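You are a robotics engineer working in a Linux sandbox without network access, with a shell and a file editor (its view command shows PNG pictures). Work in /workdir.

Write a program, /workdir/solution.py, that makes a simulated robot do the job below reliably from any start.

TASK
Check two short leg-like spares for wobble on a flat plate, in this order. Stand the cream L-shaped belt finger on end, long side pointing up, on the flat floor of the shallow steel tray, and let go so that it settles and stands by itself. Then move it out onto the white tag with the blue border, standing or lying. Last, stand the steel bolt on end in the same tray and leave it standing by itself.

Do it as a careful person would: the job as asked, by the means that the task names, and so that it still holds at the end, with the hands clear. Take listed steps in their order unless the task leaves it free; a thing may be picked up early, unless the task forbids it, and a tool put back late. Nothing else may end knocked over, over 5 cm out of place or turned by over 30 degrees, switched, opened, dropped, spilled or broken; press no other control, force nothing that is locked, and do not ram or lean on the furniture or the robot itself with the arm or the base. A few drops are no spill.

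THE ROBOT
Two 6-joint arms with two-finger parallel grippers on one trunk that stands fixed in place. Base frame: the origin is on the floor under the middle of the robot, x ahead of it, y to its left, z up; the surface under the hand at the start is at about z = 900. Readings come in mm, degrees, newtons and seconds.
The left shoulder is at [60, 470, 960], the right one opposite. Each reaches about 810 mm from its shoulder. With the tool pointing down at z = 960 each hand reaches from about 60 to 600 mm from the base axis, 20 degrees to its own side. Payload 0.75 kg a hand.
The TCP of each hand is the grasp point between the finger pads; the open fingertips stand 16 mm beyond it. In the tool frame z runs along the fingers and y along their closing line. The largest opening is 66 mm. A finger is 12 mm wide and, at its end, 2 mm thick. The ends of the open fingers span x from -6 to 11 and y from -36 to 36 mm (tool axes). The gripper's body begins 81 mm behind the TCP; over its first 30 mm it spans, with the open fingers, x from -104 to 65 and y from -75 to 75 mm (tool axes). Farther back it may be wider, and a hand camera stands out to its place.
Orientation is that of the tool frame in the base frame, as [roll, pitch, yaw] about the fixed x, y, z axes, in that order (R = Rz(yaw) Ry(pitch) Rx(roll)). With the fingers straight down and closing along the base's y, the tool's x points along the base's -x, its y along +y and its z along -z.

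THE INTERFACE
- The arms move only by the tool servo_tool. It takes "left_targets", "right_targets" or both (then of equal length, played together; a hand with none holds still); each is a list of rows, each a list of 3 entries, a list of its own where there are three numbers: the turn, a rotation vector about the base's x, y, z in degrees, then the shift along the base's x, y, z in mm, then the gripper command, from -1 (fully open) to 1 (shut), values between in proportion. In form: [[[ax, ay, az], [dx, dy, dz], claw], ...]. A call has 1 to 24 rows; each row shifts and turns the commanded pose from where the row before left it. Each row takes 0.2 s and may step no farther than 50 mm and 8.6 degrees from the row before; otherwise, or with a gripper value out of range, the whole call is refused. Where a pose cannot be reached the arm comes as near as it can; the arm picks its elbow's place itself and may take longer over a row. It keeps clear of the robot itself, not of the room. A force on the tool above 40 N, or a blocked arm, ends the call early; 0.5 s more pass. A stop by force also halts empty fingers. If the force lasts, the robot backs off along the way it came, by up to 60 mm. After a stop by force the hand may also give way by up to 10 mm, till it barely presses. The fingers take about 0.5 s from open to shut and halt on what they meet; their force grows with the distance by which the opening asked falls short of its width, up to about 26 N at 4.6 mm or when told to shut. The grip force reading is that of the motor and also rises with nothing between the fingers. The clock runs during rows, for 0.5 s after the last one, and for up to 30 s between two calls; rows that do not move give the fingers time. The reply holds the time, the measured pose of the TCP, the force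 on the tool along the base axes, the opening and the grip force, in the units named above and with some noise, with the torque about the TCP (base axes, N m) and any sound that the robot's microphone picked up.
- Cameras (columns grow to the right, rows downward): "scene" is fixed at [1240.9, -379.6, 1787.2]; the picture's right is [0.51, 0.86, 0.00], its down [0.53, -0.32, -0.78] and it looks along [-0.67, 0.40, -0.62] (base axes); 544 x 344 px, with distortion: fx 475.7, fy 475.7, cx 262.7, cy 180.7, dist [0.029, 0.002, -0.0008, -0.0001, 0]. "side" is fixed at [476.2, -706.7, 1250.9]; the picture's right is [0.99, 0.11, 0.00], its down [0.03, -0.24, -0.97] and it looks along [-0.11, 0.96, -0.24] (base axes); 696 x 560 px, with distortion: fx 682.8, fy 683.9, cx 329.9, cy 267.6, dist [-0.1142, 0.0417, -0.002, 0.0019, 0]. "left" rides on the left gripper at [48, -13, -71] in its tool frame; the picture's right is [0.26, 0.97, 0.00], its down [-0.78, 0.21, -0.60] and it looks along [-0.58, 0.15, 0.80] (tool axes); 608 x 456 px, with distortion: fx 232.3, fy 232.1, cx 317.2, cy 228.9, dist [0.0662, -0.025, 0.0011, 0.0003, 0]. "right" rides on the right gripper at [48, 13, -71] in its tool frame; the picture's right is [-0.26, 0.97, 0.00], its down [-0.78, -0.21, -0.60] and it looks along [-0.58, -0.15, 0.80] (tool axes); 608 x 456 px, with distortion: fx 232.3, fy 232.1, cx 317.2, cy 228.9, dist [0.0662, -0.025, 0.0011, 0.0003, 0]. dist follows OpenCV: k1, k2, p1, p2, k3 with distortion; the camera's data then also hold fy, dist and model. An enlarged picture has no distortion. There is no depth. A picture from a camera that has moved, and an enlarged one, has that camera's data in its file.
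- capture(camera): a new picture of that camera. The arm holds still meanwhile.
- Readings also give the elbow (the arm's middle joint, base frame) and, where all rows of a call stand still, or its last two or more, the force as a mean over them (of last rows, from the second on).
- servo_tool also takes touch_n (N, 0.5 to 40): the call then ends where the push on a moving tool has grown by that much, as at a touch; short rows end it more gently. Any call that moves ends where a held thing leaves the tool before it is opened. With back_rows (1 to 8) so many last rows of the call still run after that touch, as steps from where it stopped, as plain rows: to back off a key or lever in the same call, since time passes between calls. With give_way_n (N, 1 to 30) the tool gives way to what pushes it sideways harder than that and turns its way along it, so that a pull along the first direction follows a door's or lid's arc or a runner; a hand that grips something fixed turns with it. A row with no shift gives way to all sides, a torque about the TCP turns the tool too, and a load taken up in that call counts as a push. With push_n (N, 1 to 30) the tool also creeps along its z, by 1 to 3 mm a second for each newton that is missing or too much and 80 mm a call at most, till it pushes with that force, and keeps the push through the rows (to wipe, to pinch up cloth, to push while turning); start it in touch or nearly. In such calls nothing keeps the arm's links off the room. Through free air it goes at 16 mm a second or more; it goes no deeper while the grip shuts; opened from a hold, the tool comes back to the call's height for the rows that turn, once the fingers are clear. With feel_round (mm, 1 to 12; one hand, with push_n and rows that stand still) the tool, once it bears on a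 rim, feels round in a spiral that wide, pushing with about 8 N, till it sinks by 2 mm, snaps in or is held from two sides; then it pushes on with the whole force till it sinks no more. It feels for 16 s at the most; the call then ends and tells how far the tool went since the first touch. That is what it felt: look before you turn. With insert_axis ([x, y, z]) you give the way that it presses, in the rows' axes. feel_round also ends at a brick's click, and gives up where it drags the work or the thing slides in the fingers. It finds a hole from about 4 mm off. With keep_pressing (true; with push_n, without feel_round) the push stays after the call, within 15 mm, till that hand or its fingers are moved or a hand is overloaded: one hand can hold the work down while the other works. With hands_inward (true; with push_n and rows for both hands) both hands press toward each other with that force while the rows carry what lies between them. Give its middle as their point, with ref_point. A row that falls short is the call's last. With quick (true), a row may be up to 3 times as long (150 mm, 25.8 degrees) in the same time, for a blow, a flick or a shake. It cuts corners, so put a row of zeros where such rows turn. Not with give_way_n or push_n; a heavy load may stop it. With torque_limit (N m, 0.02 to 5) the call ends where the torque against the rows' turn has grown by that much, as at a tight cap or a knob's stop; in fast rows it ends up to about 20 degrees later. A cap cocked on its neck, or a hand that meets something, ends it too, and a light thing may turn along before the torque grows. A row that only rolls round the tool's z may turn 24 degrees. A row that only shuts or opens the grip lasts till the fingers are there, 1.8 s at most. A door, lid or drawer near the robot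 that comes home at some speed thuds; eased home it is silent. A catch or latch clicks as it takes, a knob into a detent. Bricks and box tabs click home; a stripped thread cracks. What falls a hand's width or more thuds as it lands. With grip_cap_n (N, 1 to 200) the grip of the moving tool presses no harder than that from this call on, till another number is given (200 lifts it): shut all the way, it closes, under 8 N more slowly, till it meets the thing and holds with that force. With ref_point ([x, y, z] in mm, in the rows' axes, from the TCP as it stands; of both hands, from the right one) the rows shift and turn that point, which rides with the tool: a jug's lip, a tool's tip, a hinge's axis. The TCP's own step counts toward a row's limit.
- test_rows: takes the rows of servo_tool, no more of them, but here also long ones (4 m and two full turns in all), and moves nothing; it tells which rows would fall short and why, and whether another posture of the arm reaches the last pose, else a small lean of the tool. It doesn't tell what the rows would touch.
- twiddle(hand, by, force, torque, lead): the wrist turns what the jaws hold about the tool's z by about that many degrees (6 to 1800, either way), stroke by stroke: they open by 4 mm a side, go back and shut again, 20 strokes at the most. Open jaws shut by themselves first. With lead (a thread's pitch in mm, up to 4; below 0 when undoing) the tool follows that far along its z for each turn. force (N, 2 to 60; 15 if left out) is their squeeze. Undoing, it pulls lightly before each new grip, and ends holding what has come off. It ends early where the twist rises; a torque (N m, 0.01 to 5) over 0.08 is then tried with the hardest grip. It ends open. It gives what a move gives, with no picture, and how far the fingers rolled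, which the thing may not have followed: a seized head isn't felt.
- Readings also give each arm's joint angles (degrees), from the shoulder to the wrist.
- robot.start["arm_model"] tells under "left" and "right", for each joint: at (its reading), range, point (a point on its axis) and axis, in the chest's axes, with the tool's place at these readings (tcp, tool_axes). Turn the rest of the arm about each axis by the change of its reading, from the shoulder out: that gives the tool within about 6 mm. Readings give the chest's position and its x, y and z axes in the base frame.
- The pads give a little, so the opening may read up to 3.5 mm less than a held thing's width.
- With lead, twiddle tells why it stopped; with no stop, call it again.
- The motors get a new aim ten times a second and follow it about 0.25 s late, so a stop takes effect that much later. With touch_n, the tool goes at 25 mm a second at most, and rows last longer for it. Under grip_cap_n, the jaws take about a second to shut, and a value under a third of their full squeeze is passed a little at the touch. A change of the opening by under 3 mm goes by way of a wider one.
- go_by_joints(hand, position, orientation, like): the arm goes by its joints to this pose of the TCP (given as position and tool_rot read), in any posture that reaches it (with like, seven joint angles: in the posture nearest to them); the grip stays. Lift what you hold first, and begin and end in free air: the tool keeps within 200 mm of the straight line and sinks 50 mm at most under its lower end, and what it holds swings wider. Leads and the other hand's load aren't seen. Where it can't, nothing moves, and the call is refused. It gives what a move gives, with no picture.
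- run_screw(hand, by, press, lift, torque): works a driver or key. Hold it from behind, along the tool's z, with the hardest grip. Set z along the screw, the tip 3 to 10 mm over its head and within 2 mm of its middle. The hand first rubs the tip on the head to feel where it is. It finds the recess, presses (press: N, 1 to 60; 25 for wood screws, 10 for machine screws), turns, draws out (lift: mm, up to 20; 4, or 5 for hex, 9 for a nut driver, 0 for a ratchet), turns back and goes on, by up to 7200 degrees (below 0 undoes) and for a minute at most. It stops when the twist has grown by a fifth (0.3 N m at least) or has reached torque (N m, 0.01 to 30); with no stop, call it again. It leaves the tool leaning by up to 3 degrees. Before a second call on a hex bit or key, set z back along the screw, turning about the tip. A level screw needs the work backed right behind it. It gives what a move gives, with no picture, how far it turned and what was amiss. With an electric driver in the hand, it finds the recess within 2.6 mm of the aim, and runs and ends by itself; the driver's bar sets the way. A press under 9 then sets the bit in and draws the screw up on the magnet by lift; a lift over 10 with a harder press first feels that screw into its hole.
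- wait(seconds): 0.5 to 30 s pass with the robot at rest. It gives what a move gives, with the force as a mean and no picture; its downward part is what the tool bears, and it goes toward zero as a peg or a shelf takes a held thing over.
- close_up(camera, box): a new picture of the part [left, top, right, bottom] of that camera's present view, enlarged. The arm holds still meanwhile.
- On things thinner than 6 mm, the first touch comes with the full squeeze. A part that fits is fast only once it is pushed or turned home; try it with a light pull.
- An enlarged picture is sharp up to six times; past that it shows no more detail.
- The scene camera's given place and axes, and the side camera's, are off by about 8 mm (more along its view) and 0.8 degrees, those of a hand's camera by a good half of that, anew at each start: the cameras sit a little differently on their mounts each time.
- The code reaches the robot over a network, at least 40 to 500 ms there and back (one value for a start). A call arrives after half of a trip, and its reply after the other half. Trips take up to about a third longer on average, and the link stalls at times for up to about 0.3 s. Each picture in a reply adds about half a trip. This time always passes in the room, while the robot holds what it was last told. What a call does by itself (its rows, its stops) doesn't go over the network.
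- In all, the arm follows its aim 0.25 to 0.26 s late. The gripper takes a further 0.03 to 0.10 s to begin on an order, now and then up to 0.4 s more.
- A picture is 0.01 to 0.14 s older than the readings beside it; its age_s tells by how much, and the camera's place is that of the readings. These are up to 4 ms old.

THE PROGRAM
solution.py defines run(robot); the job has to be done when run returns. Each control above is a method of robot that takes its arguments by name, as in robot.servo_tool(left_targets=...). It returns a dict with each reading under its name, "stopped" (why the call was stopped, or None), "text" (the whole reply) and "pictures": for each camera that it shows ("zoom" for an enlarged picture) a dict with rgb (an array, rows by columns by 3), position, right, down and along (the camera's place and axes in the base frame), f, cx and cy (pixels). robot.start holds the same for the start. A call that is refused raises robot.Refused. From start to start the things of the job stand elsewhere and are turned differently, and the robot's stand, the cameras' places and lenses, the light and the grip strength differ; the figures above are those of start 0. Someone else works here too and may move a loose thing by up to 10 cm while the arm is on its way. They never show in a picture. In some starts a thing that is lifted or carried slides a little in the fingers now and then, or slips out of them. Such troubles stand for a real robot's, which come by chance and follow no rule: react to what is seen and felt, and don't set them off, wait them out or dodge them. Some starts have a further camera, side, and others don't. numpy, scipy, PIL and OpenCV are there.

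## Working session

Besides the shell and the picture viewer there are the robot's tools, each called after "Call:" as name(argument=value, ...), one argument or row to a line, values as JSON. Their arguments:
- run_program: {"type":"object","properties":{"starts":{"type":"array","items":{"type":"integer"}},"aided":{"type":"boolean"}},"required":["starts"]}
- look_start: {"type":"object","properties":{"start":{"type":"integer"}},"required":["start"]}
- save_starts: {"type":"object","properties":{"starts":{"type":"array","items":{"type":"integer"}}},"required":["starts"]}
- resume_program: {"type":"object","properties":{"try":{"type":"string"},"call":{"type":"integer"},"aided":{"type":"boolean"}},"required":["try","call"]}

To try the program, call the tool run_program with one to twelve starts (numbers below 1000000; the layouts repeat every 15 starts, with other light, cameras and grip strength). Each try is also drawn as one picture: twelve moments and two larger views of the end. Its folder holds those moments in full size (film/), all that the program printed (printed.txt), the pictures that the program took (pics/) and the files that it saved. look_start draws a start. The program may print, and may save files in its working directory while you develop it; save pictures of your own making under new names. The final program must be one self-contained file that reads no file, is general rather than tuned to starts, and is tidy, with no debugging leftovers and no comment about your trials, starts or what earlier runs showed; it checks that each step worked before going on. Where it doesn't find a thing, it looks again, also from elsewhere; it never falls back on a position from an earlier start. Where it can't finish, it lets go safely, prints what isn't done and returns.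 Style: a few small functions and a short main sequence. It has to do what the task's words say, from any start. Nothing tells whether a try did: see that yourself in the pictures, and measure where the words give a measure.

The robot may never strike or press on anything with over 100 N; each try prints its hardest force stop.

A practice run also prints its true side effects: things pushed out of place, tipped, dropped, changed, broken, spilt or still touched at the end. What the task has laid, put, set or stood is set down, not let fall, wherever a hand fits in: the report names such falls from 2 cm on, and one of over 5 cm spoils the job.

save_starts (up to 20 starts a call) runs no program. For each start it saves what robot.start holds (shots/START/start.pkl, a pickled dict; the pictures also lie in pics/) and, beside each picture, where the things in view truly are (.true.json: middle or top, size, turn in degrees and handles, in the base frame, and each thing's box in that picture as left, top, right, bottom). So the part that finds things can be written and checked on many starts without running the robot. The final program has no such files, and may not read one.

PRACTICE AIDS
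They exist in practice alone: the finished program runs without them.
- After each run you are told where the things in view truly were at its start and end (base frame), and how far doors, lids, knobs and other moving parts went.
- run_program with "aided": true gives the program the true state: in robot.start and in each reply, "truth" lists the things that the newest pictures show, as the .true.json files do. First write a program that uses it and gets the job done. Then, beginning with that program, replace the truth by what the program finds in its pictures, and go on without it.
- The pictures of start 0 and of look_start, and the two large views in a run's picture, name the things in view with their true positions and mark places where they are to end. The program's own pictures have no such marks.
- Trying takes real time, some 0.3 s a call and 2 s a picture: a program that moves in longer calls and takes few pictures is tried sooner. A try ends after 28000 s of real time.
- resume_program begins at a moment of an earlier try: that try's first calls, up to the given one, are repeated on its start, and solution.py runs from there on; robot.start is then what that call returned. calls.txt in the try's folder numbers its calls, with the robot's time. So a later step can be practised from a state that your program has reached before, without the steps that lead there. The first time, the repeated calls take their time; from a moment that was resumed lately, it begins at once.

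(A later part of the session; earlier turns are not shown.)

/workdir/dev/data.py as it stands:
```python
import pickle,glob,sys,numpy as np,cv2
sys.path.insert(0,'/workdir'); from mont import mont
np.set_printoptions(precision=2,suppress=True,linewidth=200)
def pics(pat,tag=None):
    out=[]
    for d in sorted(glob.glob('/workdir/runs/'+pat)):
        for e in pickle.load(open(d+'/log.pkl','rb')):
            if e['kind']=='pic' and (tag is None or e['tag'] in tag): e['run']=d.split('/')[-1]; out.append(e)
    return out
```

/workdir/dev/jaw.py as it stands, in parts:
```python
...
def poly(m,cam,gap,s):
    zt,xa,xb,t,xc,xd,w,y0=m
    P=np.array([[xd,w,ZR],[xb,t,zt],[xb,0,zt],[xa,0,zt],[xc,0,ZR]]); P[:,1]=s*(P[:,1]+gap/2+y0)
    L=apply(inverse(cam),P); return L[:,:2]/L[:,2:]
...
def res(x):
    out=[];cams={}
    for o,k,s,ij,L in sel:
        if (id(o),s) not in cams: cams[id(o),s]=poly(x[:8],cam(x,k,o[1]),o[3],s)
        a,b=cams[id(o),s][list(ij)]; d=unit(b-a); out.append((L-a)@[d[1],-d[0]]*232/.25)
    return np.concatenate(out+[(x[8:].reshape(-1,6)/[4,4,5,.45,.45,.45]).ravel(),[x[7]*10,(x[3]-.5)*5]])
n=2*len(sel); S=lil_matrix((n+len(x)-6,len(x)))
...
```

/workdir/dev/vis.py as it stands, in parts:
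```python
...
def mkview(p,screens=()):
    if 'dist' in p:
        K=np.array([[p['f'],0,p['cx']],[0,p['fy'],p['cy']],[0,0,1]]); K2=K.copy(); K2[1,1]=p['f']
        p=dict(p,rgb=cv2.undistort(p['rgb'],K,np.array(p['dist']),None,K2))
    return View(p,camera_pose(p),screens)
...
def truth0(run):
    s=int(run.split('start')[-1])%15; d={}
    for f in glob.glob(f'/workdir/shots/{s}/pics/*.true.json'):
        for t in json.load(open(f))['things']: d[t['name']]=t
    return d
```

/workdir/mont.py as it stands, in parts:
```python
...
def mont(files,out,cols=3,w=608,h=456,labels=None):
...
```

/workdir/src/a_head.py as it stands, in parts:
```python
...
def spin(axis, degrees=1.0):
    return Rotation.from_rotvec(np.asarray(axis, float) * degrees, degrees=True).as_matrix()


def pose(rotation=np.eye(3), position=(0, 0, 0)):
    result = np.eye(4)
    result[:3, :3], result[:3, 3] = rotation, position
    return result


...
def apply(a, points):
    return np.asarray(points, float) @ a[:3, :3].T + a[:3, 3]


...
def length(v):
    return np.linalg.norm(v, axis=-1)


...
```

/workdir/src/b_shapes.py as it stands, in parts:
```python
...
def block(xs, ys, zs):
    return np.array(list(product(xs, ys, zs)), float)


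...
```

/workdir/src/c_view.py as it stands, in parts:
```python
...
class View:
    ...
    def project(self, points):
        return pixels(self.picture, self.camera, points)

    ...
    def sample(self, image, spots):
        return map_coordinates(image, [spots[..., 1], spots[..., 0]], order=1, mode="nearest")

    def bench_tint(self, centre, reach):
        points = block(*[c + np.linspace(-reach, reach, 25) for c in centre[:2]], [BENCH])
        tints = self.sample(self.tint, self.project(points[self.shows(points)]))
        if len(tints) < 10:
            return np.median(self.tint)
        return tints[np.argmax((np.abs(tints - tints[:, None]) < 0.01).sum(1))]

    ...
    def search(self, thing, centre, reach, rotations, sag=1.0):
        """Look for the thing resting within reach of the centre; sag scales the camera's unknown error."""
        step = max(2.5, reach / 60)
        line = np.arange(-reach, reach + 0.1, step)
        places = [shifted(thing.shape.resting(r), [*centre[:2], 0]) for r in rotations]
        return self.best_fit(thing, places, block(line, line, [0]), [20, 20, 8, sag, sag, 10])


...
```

View /workdir/m.png

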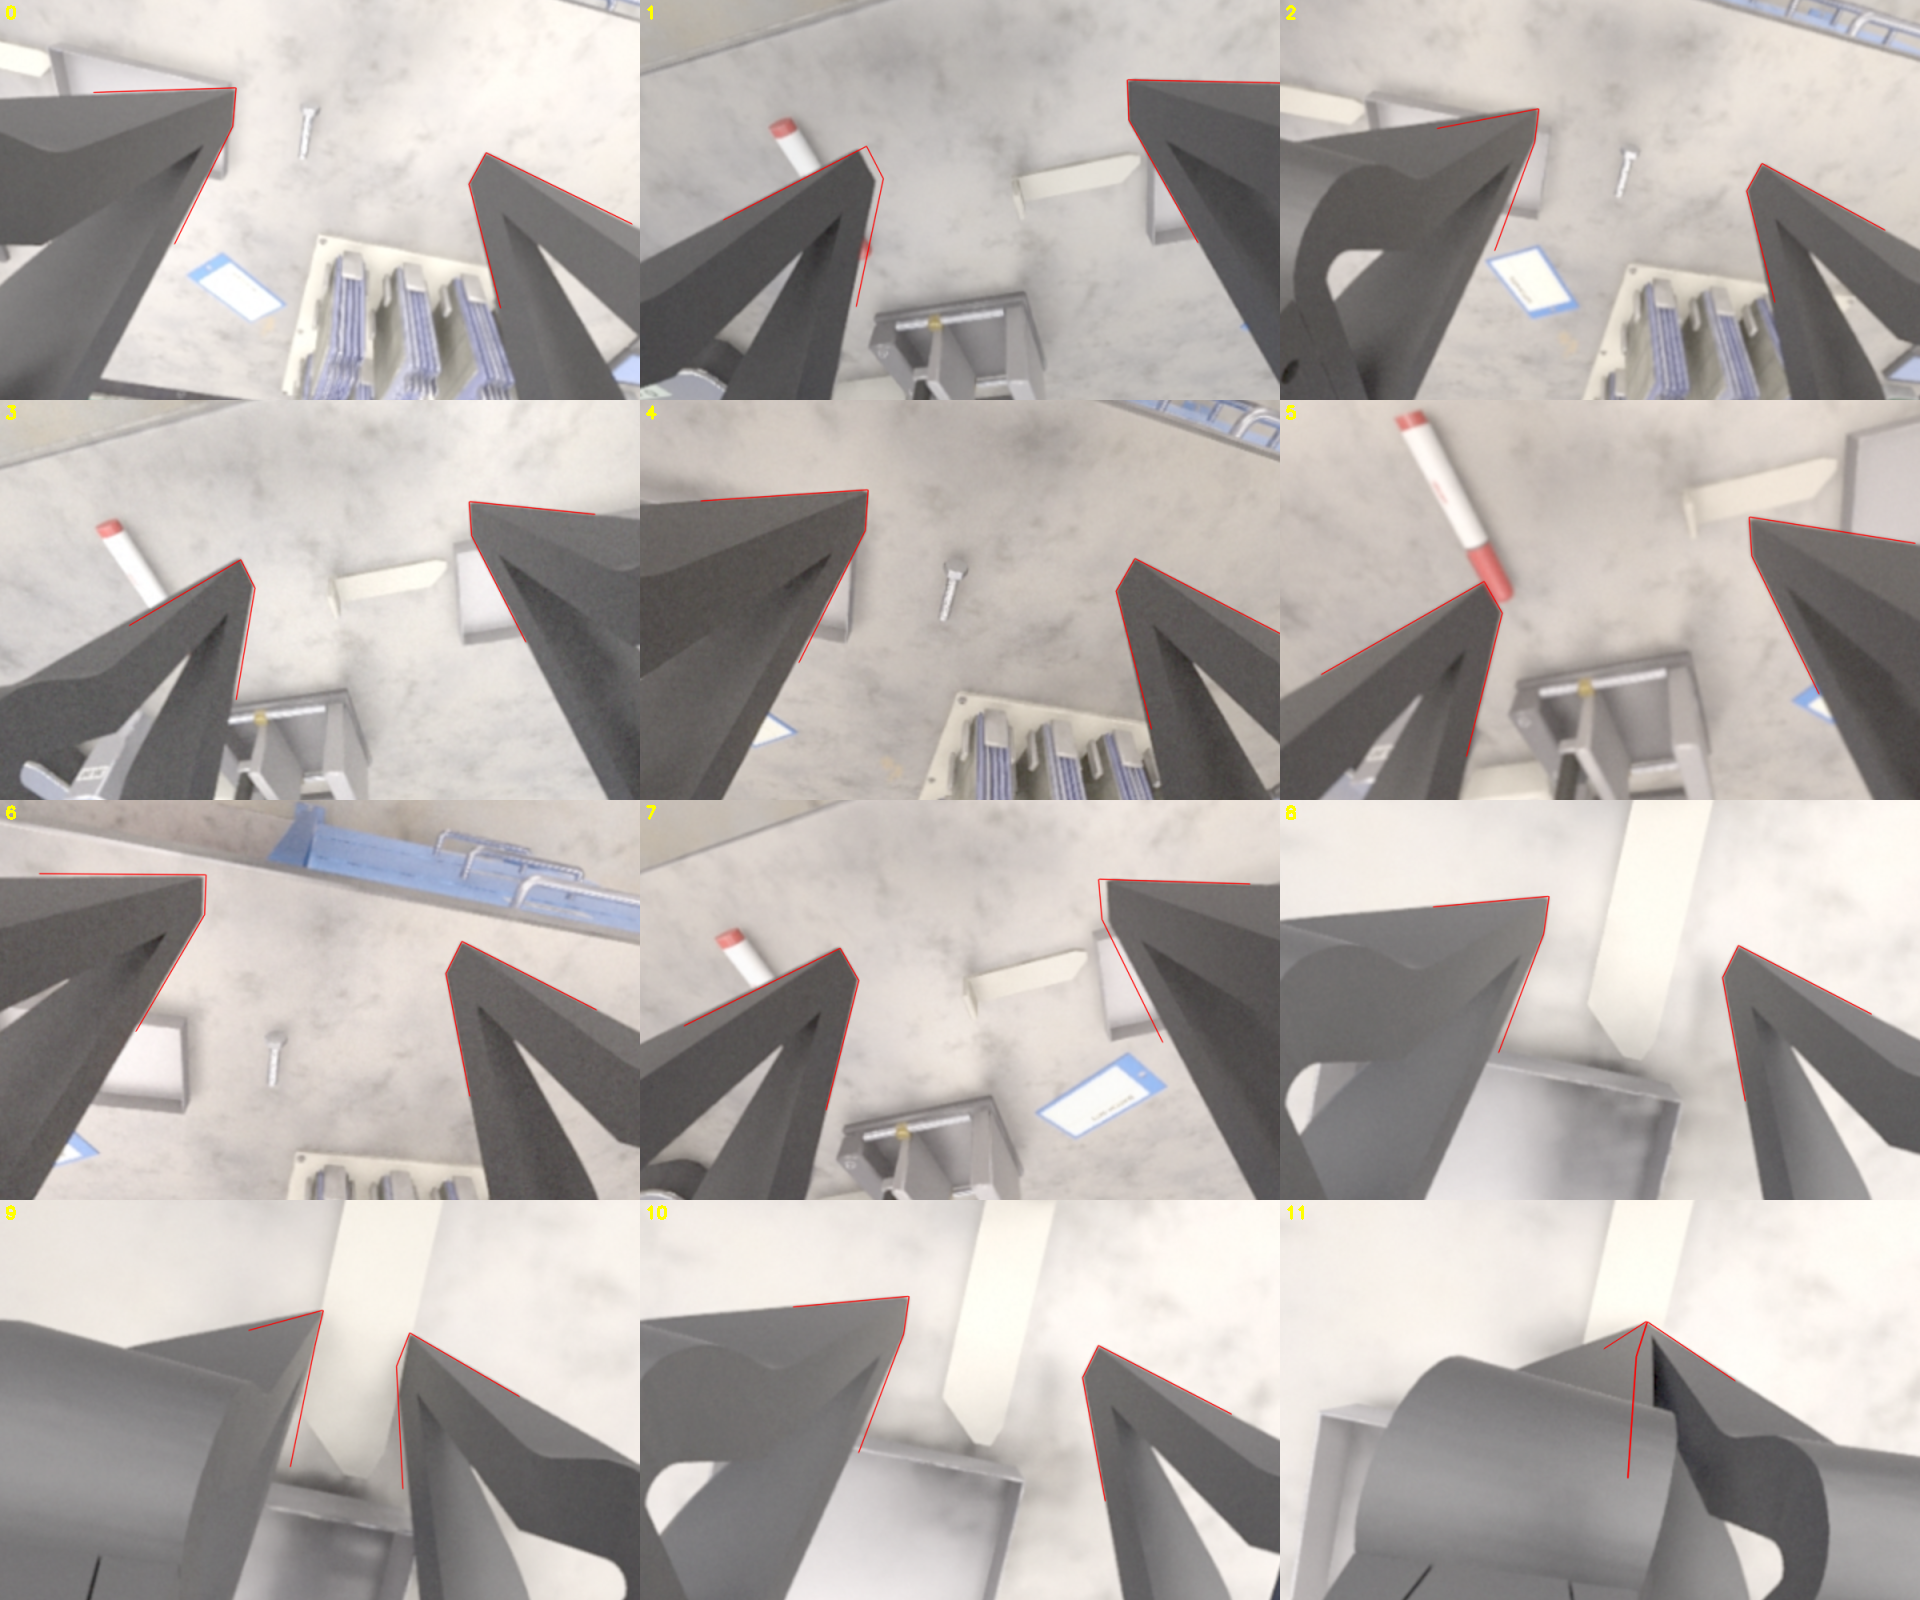

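```bash
cd /workdir/dev; sed -i 's/zt,xa,xb,t,xc,xd,w,y0=m/zt,xa,xb,yi,xc,xd,w,y0=m; t=.2/; s/\[xc,0,ZR\]\])/[xc,yi,ZR]])/; s/(x\[3\]-.5)\*5/x[3]*.01/; s/x\[7\]\*10/x[7]*2/' jaw.py; time python3 jaw.py | head -12
```

```text
170
[ 18.39  -1.3    9.01   3.18 -13.91  17.33  15.33   0.2 ] [1.05 0.76 0.72 0.16 0.92 0.7  0.67 0.24] 0.058871073128270016 [0.67 0.32 0.85 0.16 0.14 0.1 ]
[ 0.    0.4  -0.    0.03 -0.01 -0.09] [4.3  3.34 5.7  0.17 0.3  0.19]
[[ -3.1   -1.64  -0.37   0.27   0.34  -0.19]
 [ -4.15  -3.23   3.69   0.19  -0.39  -0.18]
 [  4.73   9.77   0.82  -0.18  -0.14  -0.04]
 [  0.09   4.34   1.17  -0.1   -0.01  -0.01]
 [  7.86  -0.87  -6.42   0.28   0.11  -0.1 ]
 [ -0.61  -1.88   2.15  -0.31  -0.     0.1 ]
 [ -2.88  -4.08   3.76   0.04  -0.08  -0.05]
 [  6.95   1.75  -6.68   0.06   0.01  -0.13]
 [  0.68  -0.28  -1.61   0.08  -0.03  -0.06]
real	0m8.401s
user	0m9.102s
sys	0m1.115s
```

View /workdir/m.png

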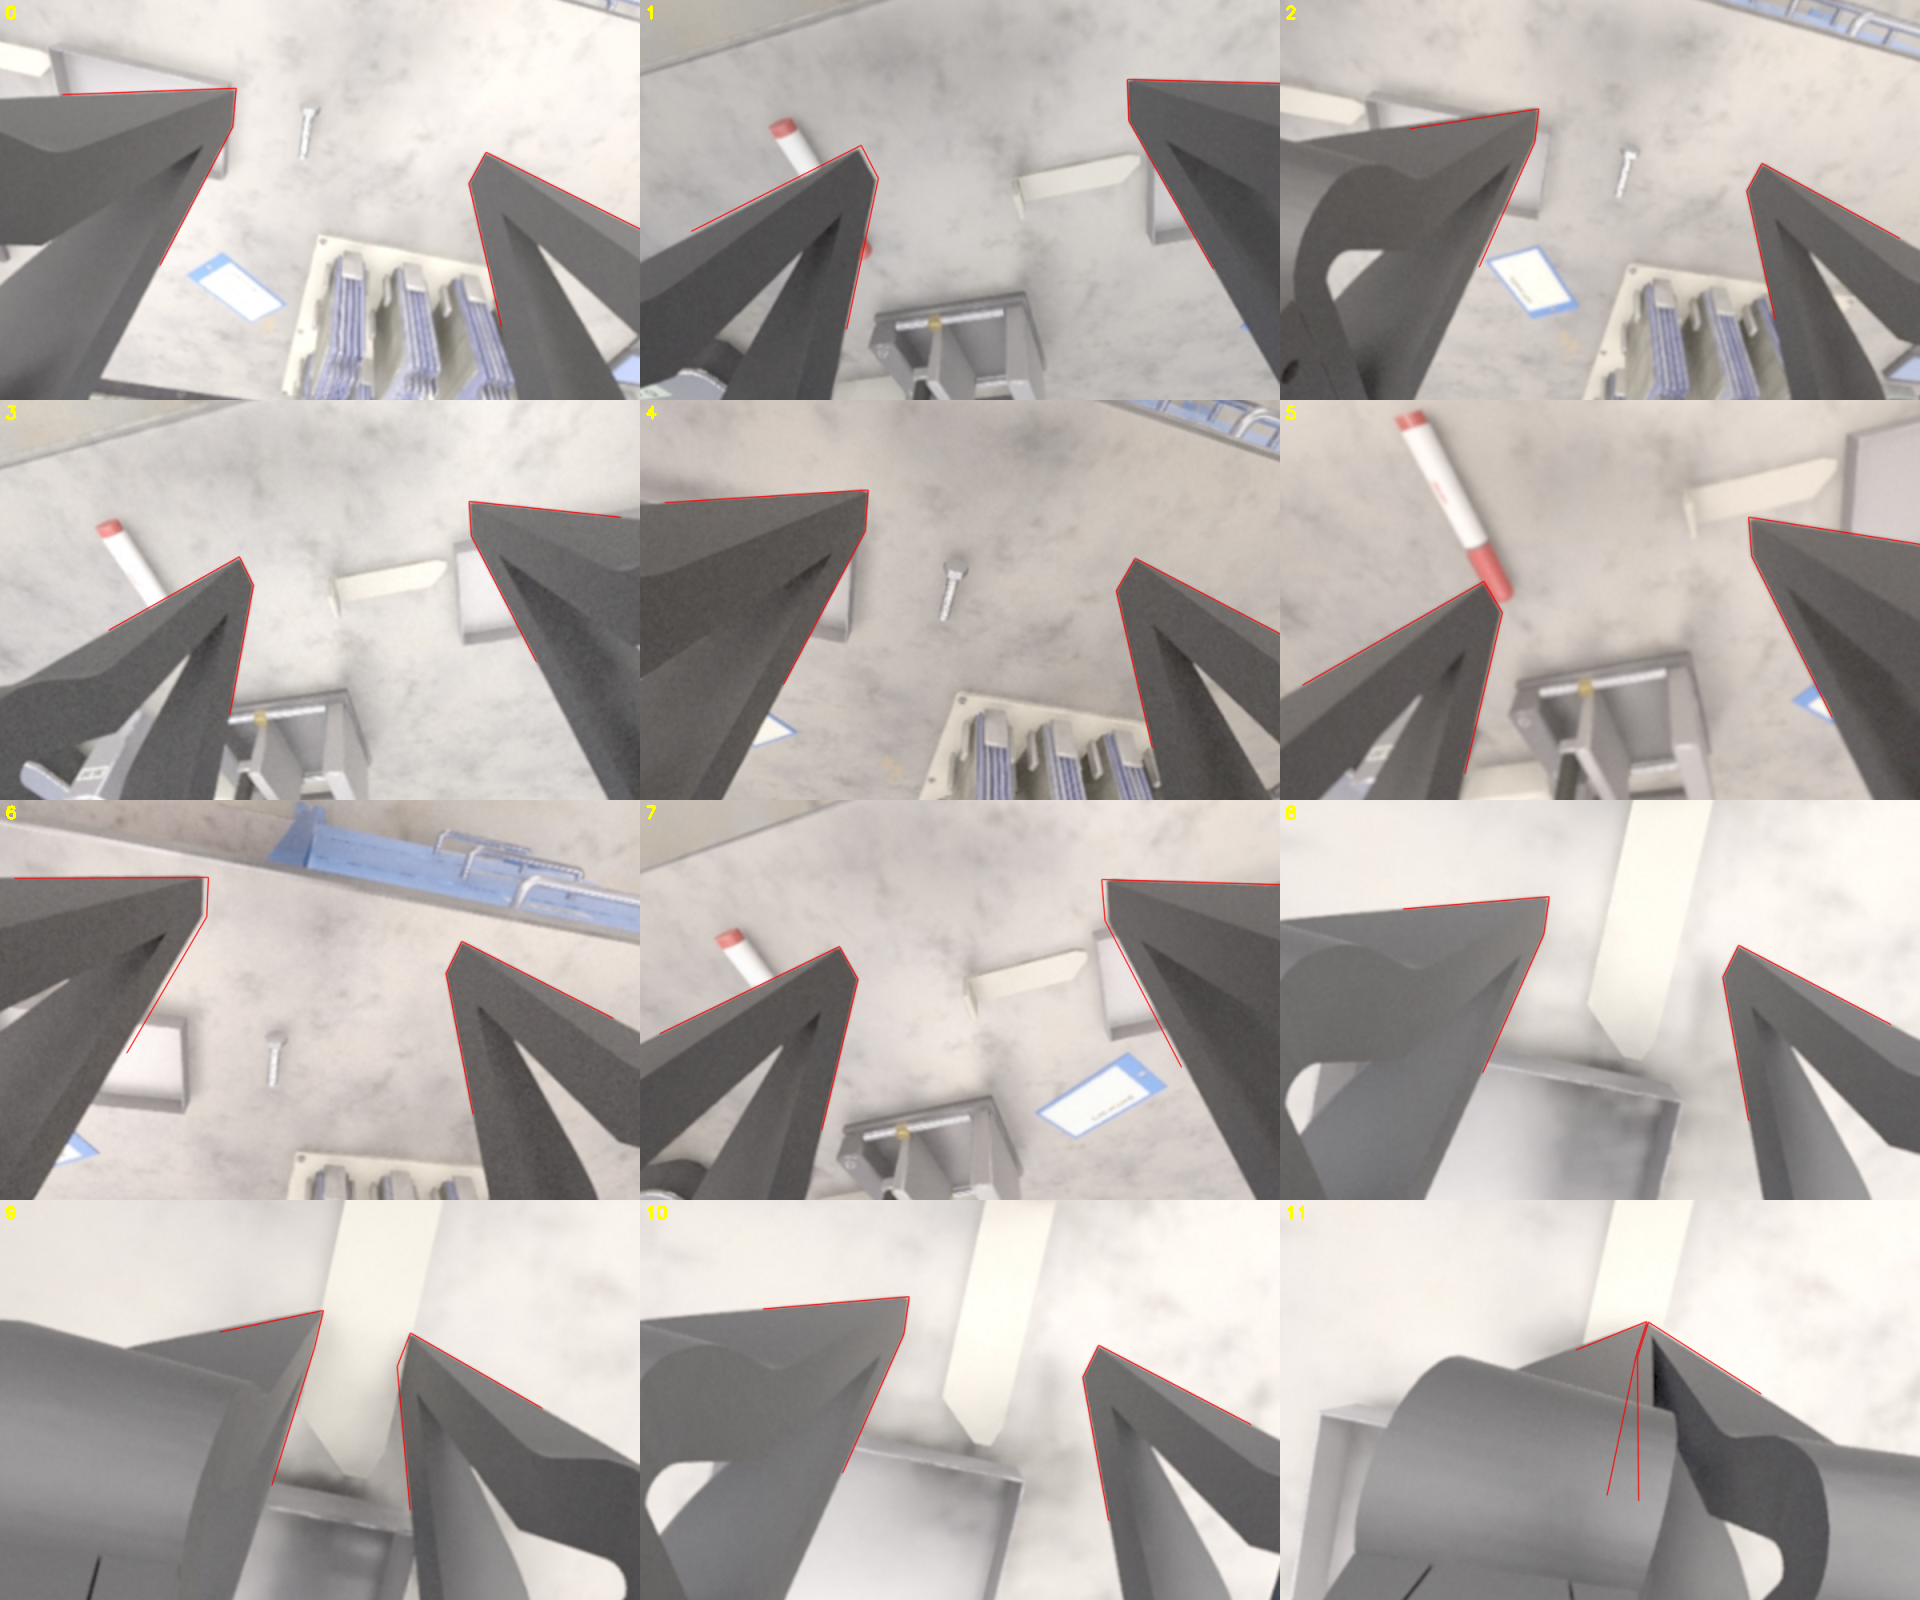

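```bash
cd /workdir/dev; cat > t3.py <<'E'
from vis import *
ims=[]
for s in range(15):
    st=pickle.load(open(f'/workdir/shots/{s}/start.pkl','rb')); v=mkview(st['pictures']['scene']); tr=truth0(f'start{s}')
    known=[(TRAY.shape,pose(np.eye(3),np.array(tr['weighing tray']['centre'])-[0,0,9])),(TAG.shape,pose(spin(Z,tr['batch tag']['yaw']),tr['batch tag']['centre']))]
    print(s,tr['weighing tray']['centre'],tr['batch tag']['centre'],tr['batch tag']['yaw'],tr['batch tag']['size'],v.eye)
    known=[(th.shape,v.search(th,k[1][:3,3],40,[k[1][:3,:3]])[1]) for th,k in zip((TRAY,TAG),known)]
    c=known[0][1][:3,3]
    xs,ys=np.arange(250,800,10),np.arange(-540,541,10); floor=block(xs,ys,[BENCH])
    near=floor[length(floor-c)<200]; level=np.percentile(v.sample(v.light,v.project(near)),70)
    bare=((v.light>level-0.4)&(np.abs(v.tint-v.bench_tint(c,200))<0.035)).astype(np.uint8)
    for sh,T in known: 
        hull=cv2.convexHull(v.project(apply(T,sh.corners)).round().astype(np.int32)); cv2.fillConvexPoly(bare,hull,1); cv2.polylines(bare,[hull],True,1,5)
    bare=cv2.morphologyEx(cv2.medianBlur(bare,5),cv2.MORPH_OPEN,np.ones((9,9),np.uint8))
    cov=np.ones(len(floor),bool); H=np.zeros(len(floor))
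    for z in range(0,180,15):
        cov&=v.sample(bare.astype(np.float32),v.project(floor+z*Z))<.5; H[cov]=z+15
    im=cv2.applyColorMap((H.reshape(len(xs),-1)*1.4).astype(np.uint8),cv2.COLORMAP_JET); im=cv2.resize(im,None,fx=4,fy=4,interpolation=cv2.INTER_NEAREST)
    for n,t in tr.items():
        b=apply(pose(spin(Z,t['yaw']),t['centre']),np.array([[1,1,0],[1,-1,0],[-1,-1,0],[-1,1,0]])*t['size']/2)
        cv2.polylines(im,[((b[:,1::-1]-[-545,245])*.4).astype(np.int32)],True,(255,255,255),1)
    a=v.picture['rgb'][:,:,::-1].copy(); a[bare>0]=a[bare>0]//2+np.uint8([0,100,0]); ims+=[a,im]
mont(ims,'/workdir/m.png',cols=6,w=330,h=200)
E
python3 t3.py
```

```text
0 [440.0, 100.0, 909.0] [674.0, 196.0, 901.0] 49.0 [120.0, 70.0, 2.0] [1240.9 -379.6 1787.2]Traceback (most recent call last):
  File "/workdir/dev/t3.py", line 20, in <module>
    b=apply(pose(spin(Z,t['yaw']),t['centre']),np.array([[1,1,0],[1,-1,0],[-1,-1,0],[-1,1,0]])*t['size']/2)
                                  ~^^^^^^^^^^
KeyError: 'centre'
```

View /workdir/m.png

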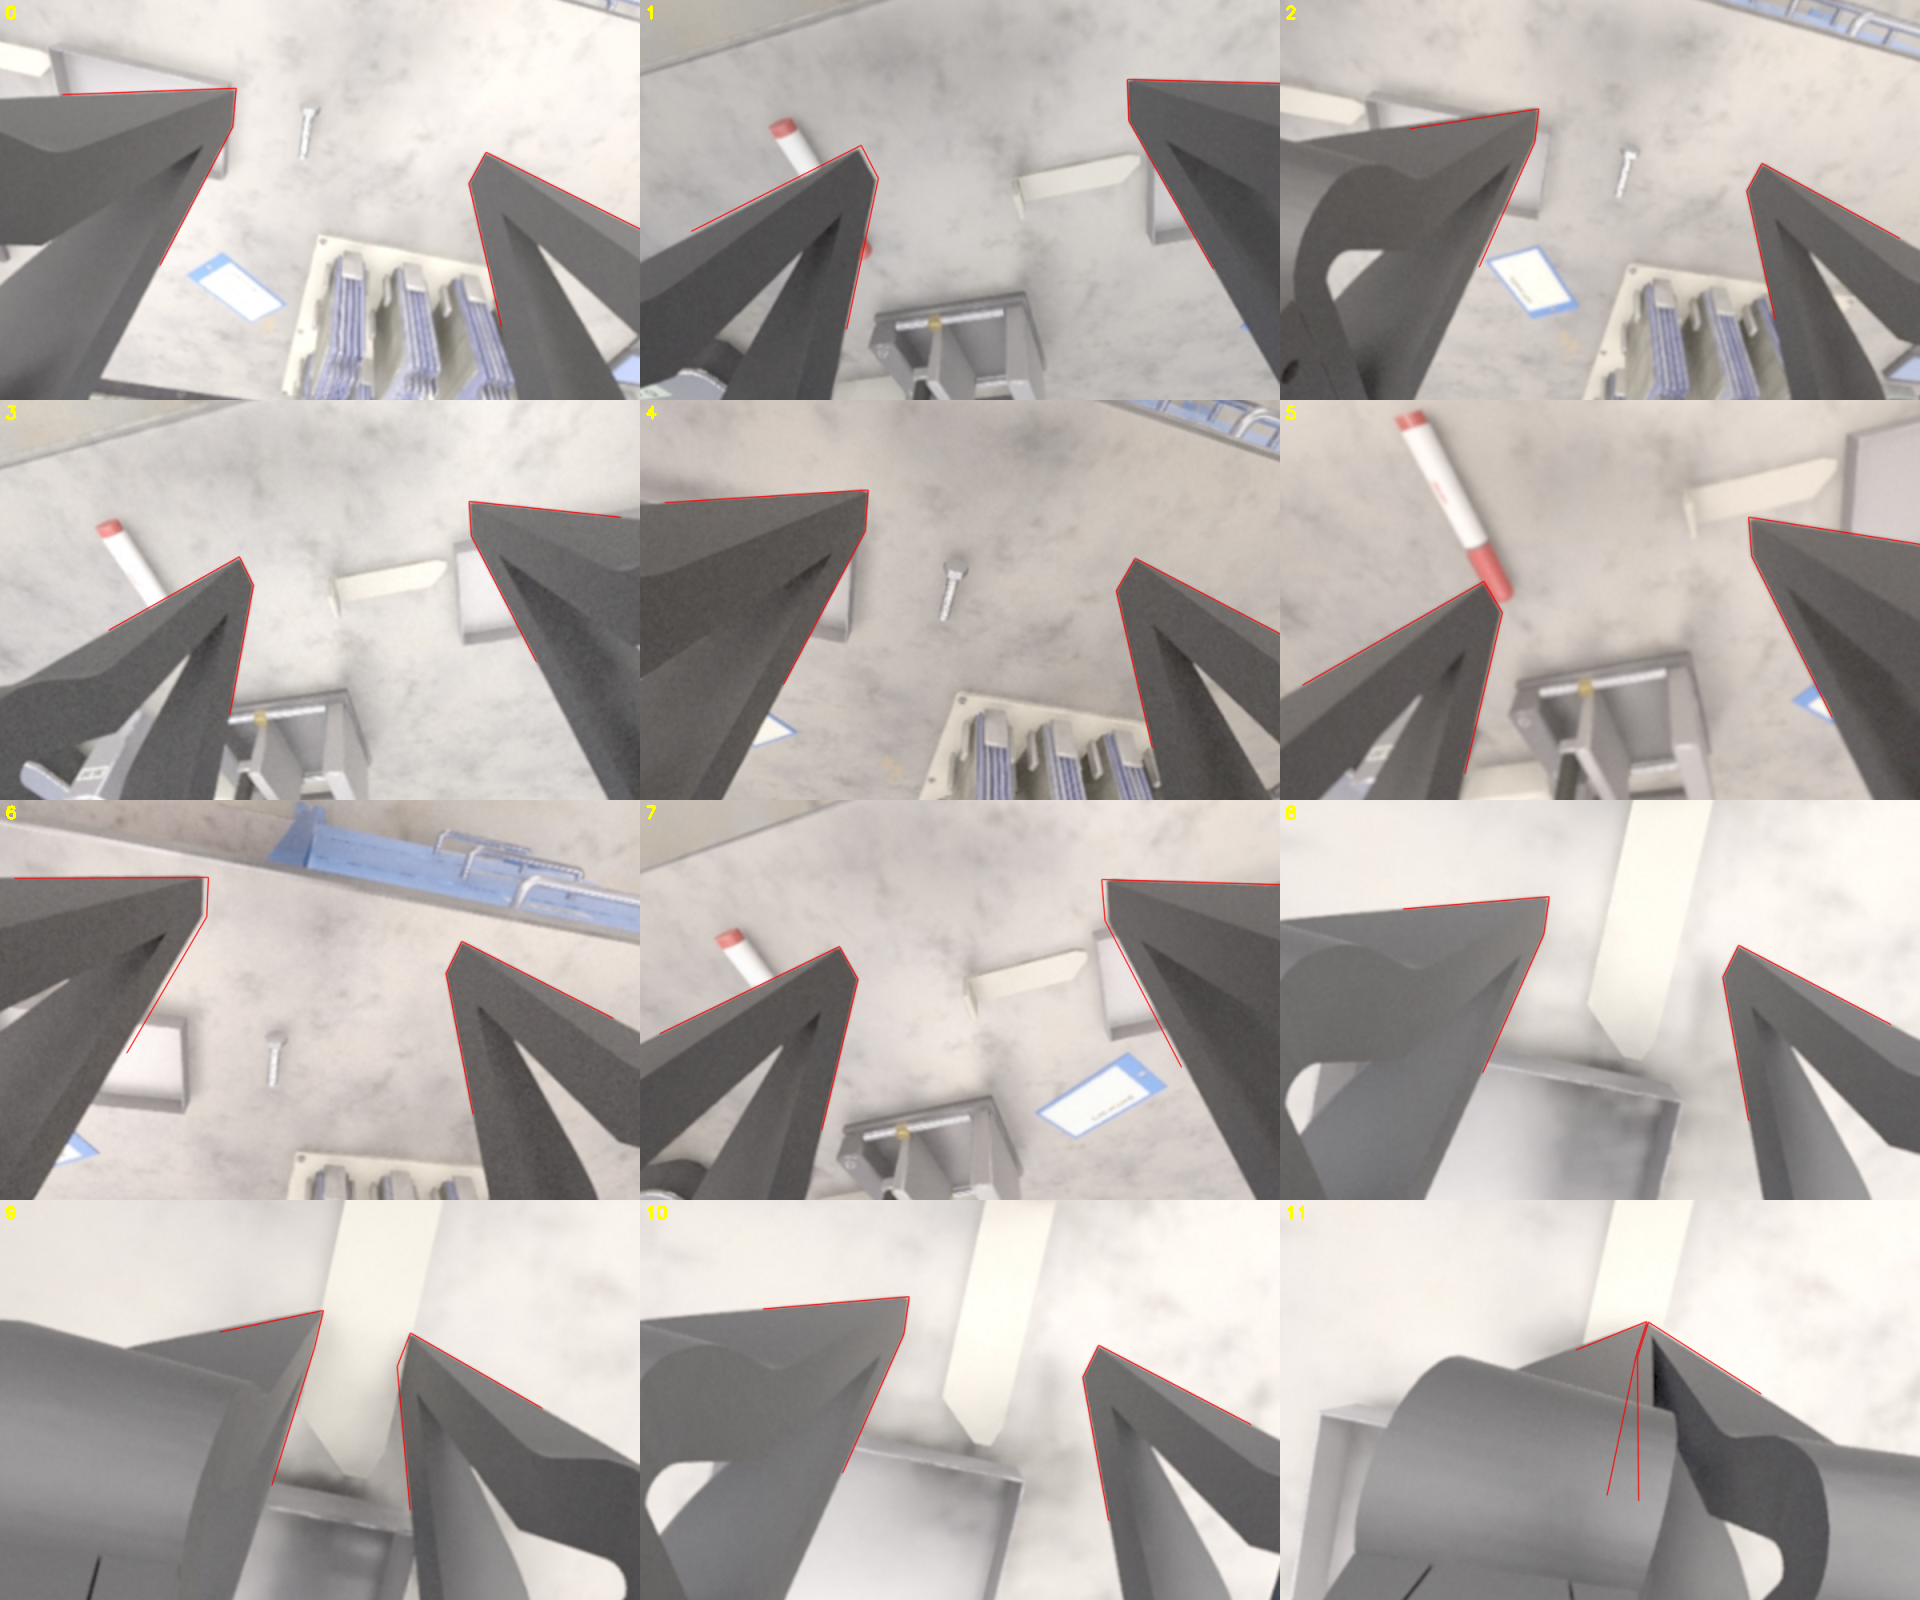

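```bash
cd /workdir/dev; sed -i "s/for n,t in tr.items():/for n,t in [(n,t) for n,t in tr.items() if 'centre' in t]:/" t3.py; python3 t3.py
```

```text
0 [440.0, 100.0, 909.0] [674.0, 196.0, 901.0] 49.0 [120.0, 70.0, 2.0] [1240.9 -379.6 1787.2]Traceback (most recent call last):
  File "/workdir/dev/t3.py", line 20, in <module>
    b=apply(pose(spin(Z,t['yaw']),t['centre']),np.array([[1,1,0],[1,-1,0],[-1,-1,0],[-1,1,0]])*t['size']/2)
                        ~^^^^^^^
KeyError: 'yaw'
```

```bash
cd /workdir/dev; sed -i "s/b=apply(pose(spin(Z,t\['yaw'\])/b=apply(pose(spin(Z,t.get('yaw',0))/; s/if 'centre' in t\]/if 'centre' in t and 'size' in t]/" t3.py; python3 t3.py
```

```text
0 [440.0, 100.0, 909.0] [674.0, 196.0, 901.0] 49.0 [120.0, 70.0, 2.0] [1240.9 -379.6 1787.2]
1 [440.0, 100.0, 909.0] [610.0, 180.0, 901.0] -148.0 [120.0, 70.0, 2.0] [ 954.3 -188.9 1580.2]
2 [440.0, -100.0, 909.0] [652.0, -144.0, 901.0] 42.0 [120.0, 70.0, 2.0] [1071.3 -110.6 1552.8]
3 [490.0, -100.0, 909.0] [635.0, -190.0, 901.0] -59.0 [120.0, 70.0, 2.0] [ 870.3  307.5 1567. ]
4 [440.0, 100.0, 909.0] [682.0, 197.0, 901.0] -180.0 [120.0, 70.0, 2.0] [1124.6  157.3 1506.4]
5 [440.0, -150.0, 909.0] [543.0, -106.0, 901.0] -85.0 [120.0, 70.0, 2.0] [ 738.5 -369.3 1667. ]
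6 [440.0, -150.0, 909.0] [619.0, -160.0, 901.0] -55.0 [120.0, 70.0, 2.0] [1113.7 -139.9 1430.2]
7 [440.0, 100.0, 909.0] [630.0, 110.0, 901.0] -63.0 [120.0, 70.0, 2.0] [ 805.5 -379.3 1559.8]
8 [490.0, -150.0, 909.0] [671.0, -178.0, 901.0] 171.0 [120.0, 70.0, 2.0] [1073.1 -141.3 1584.8]
9 [440.0, 100.0, 909.0] [609.0, 181.0, 901.0] 24.0 [120.0, 70.0, 2.0] [1028.4  -68.3 1529.8]
10 [440.0, -100.0, 909.0] [679.0, -175.0, 901.0] 146.0 [120.0, 70.0, 2.0] [1008.9 -478.9 1492.1]
11 [440.0, 100.0, 909.0] [640.0, 170.0, 901.0] 94.0 [120.0, 70.0, 2.0] [1001.8  -93.1 1562.5]
12 [440.0, -100.0, 909.0] [580.0, -58.0, 901.0] -145.0 [120.0, 70.0, 2.0] [ 903.2  577.  1798.1]
13 [440.0, 100.0, 909.0] [669.0, 197.0, 901.0] -83.0 [120.0, 70.0, 2.0] [1011.2    3.7 1629.4]
14 [440.0, -100.0, 909.0] [597.0, -75.0, 901.0] -87.0 [120.0, 70.0, 2.0] [ 806.9 -409.1 1615.4]
```

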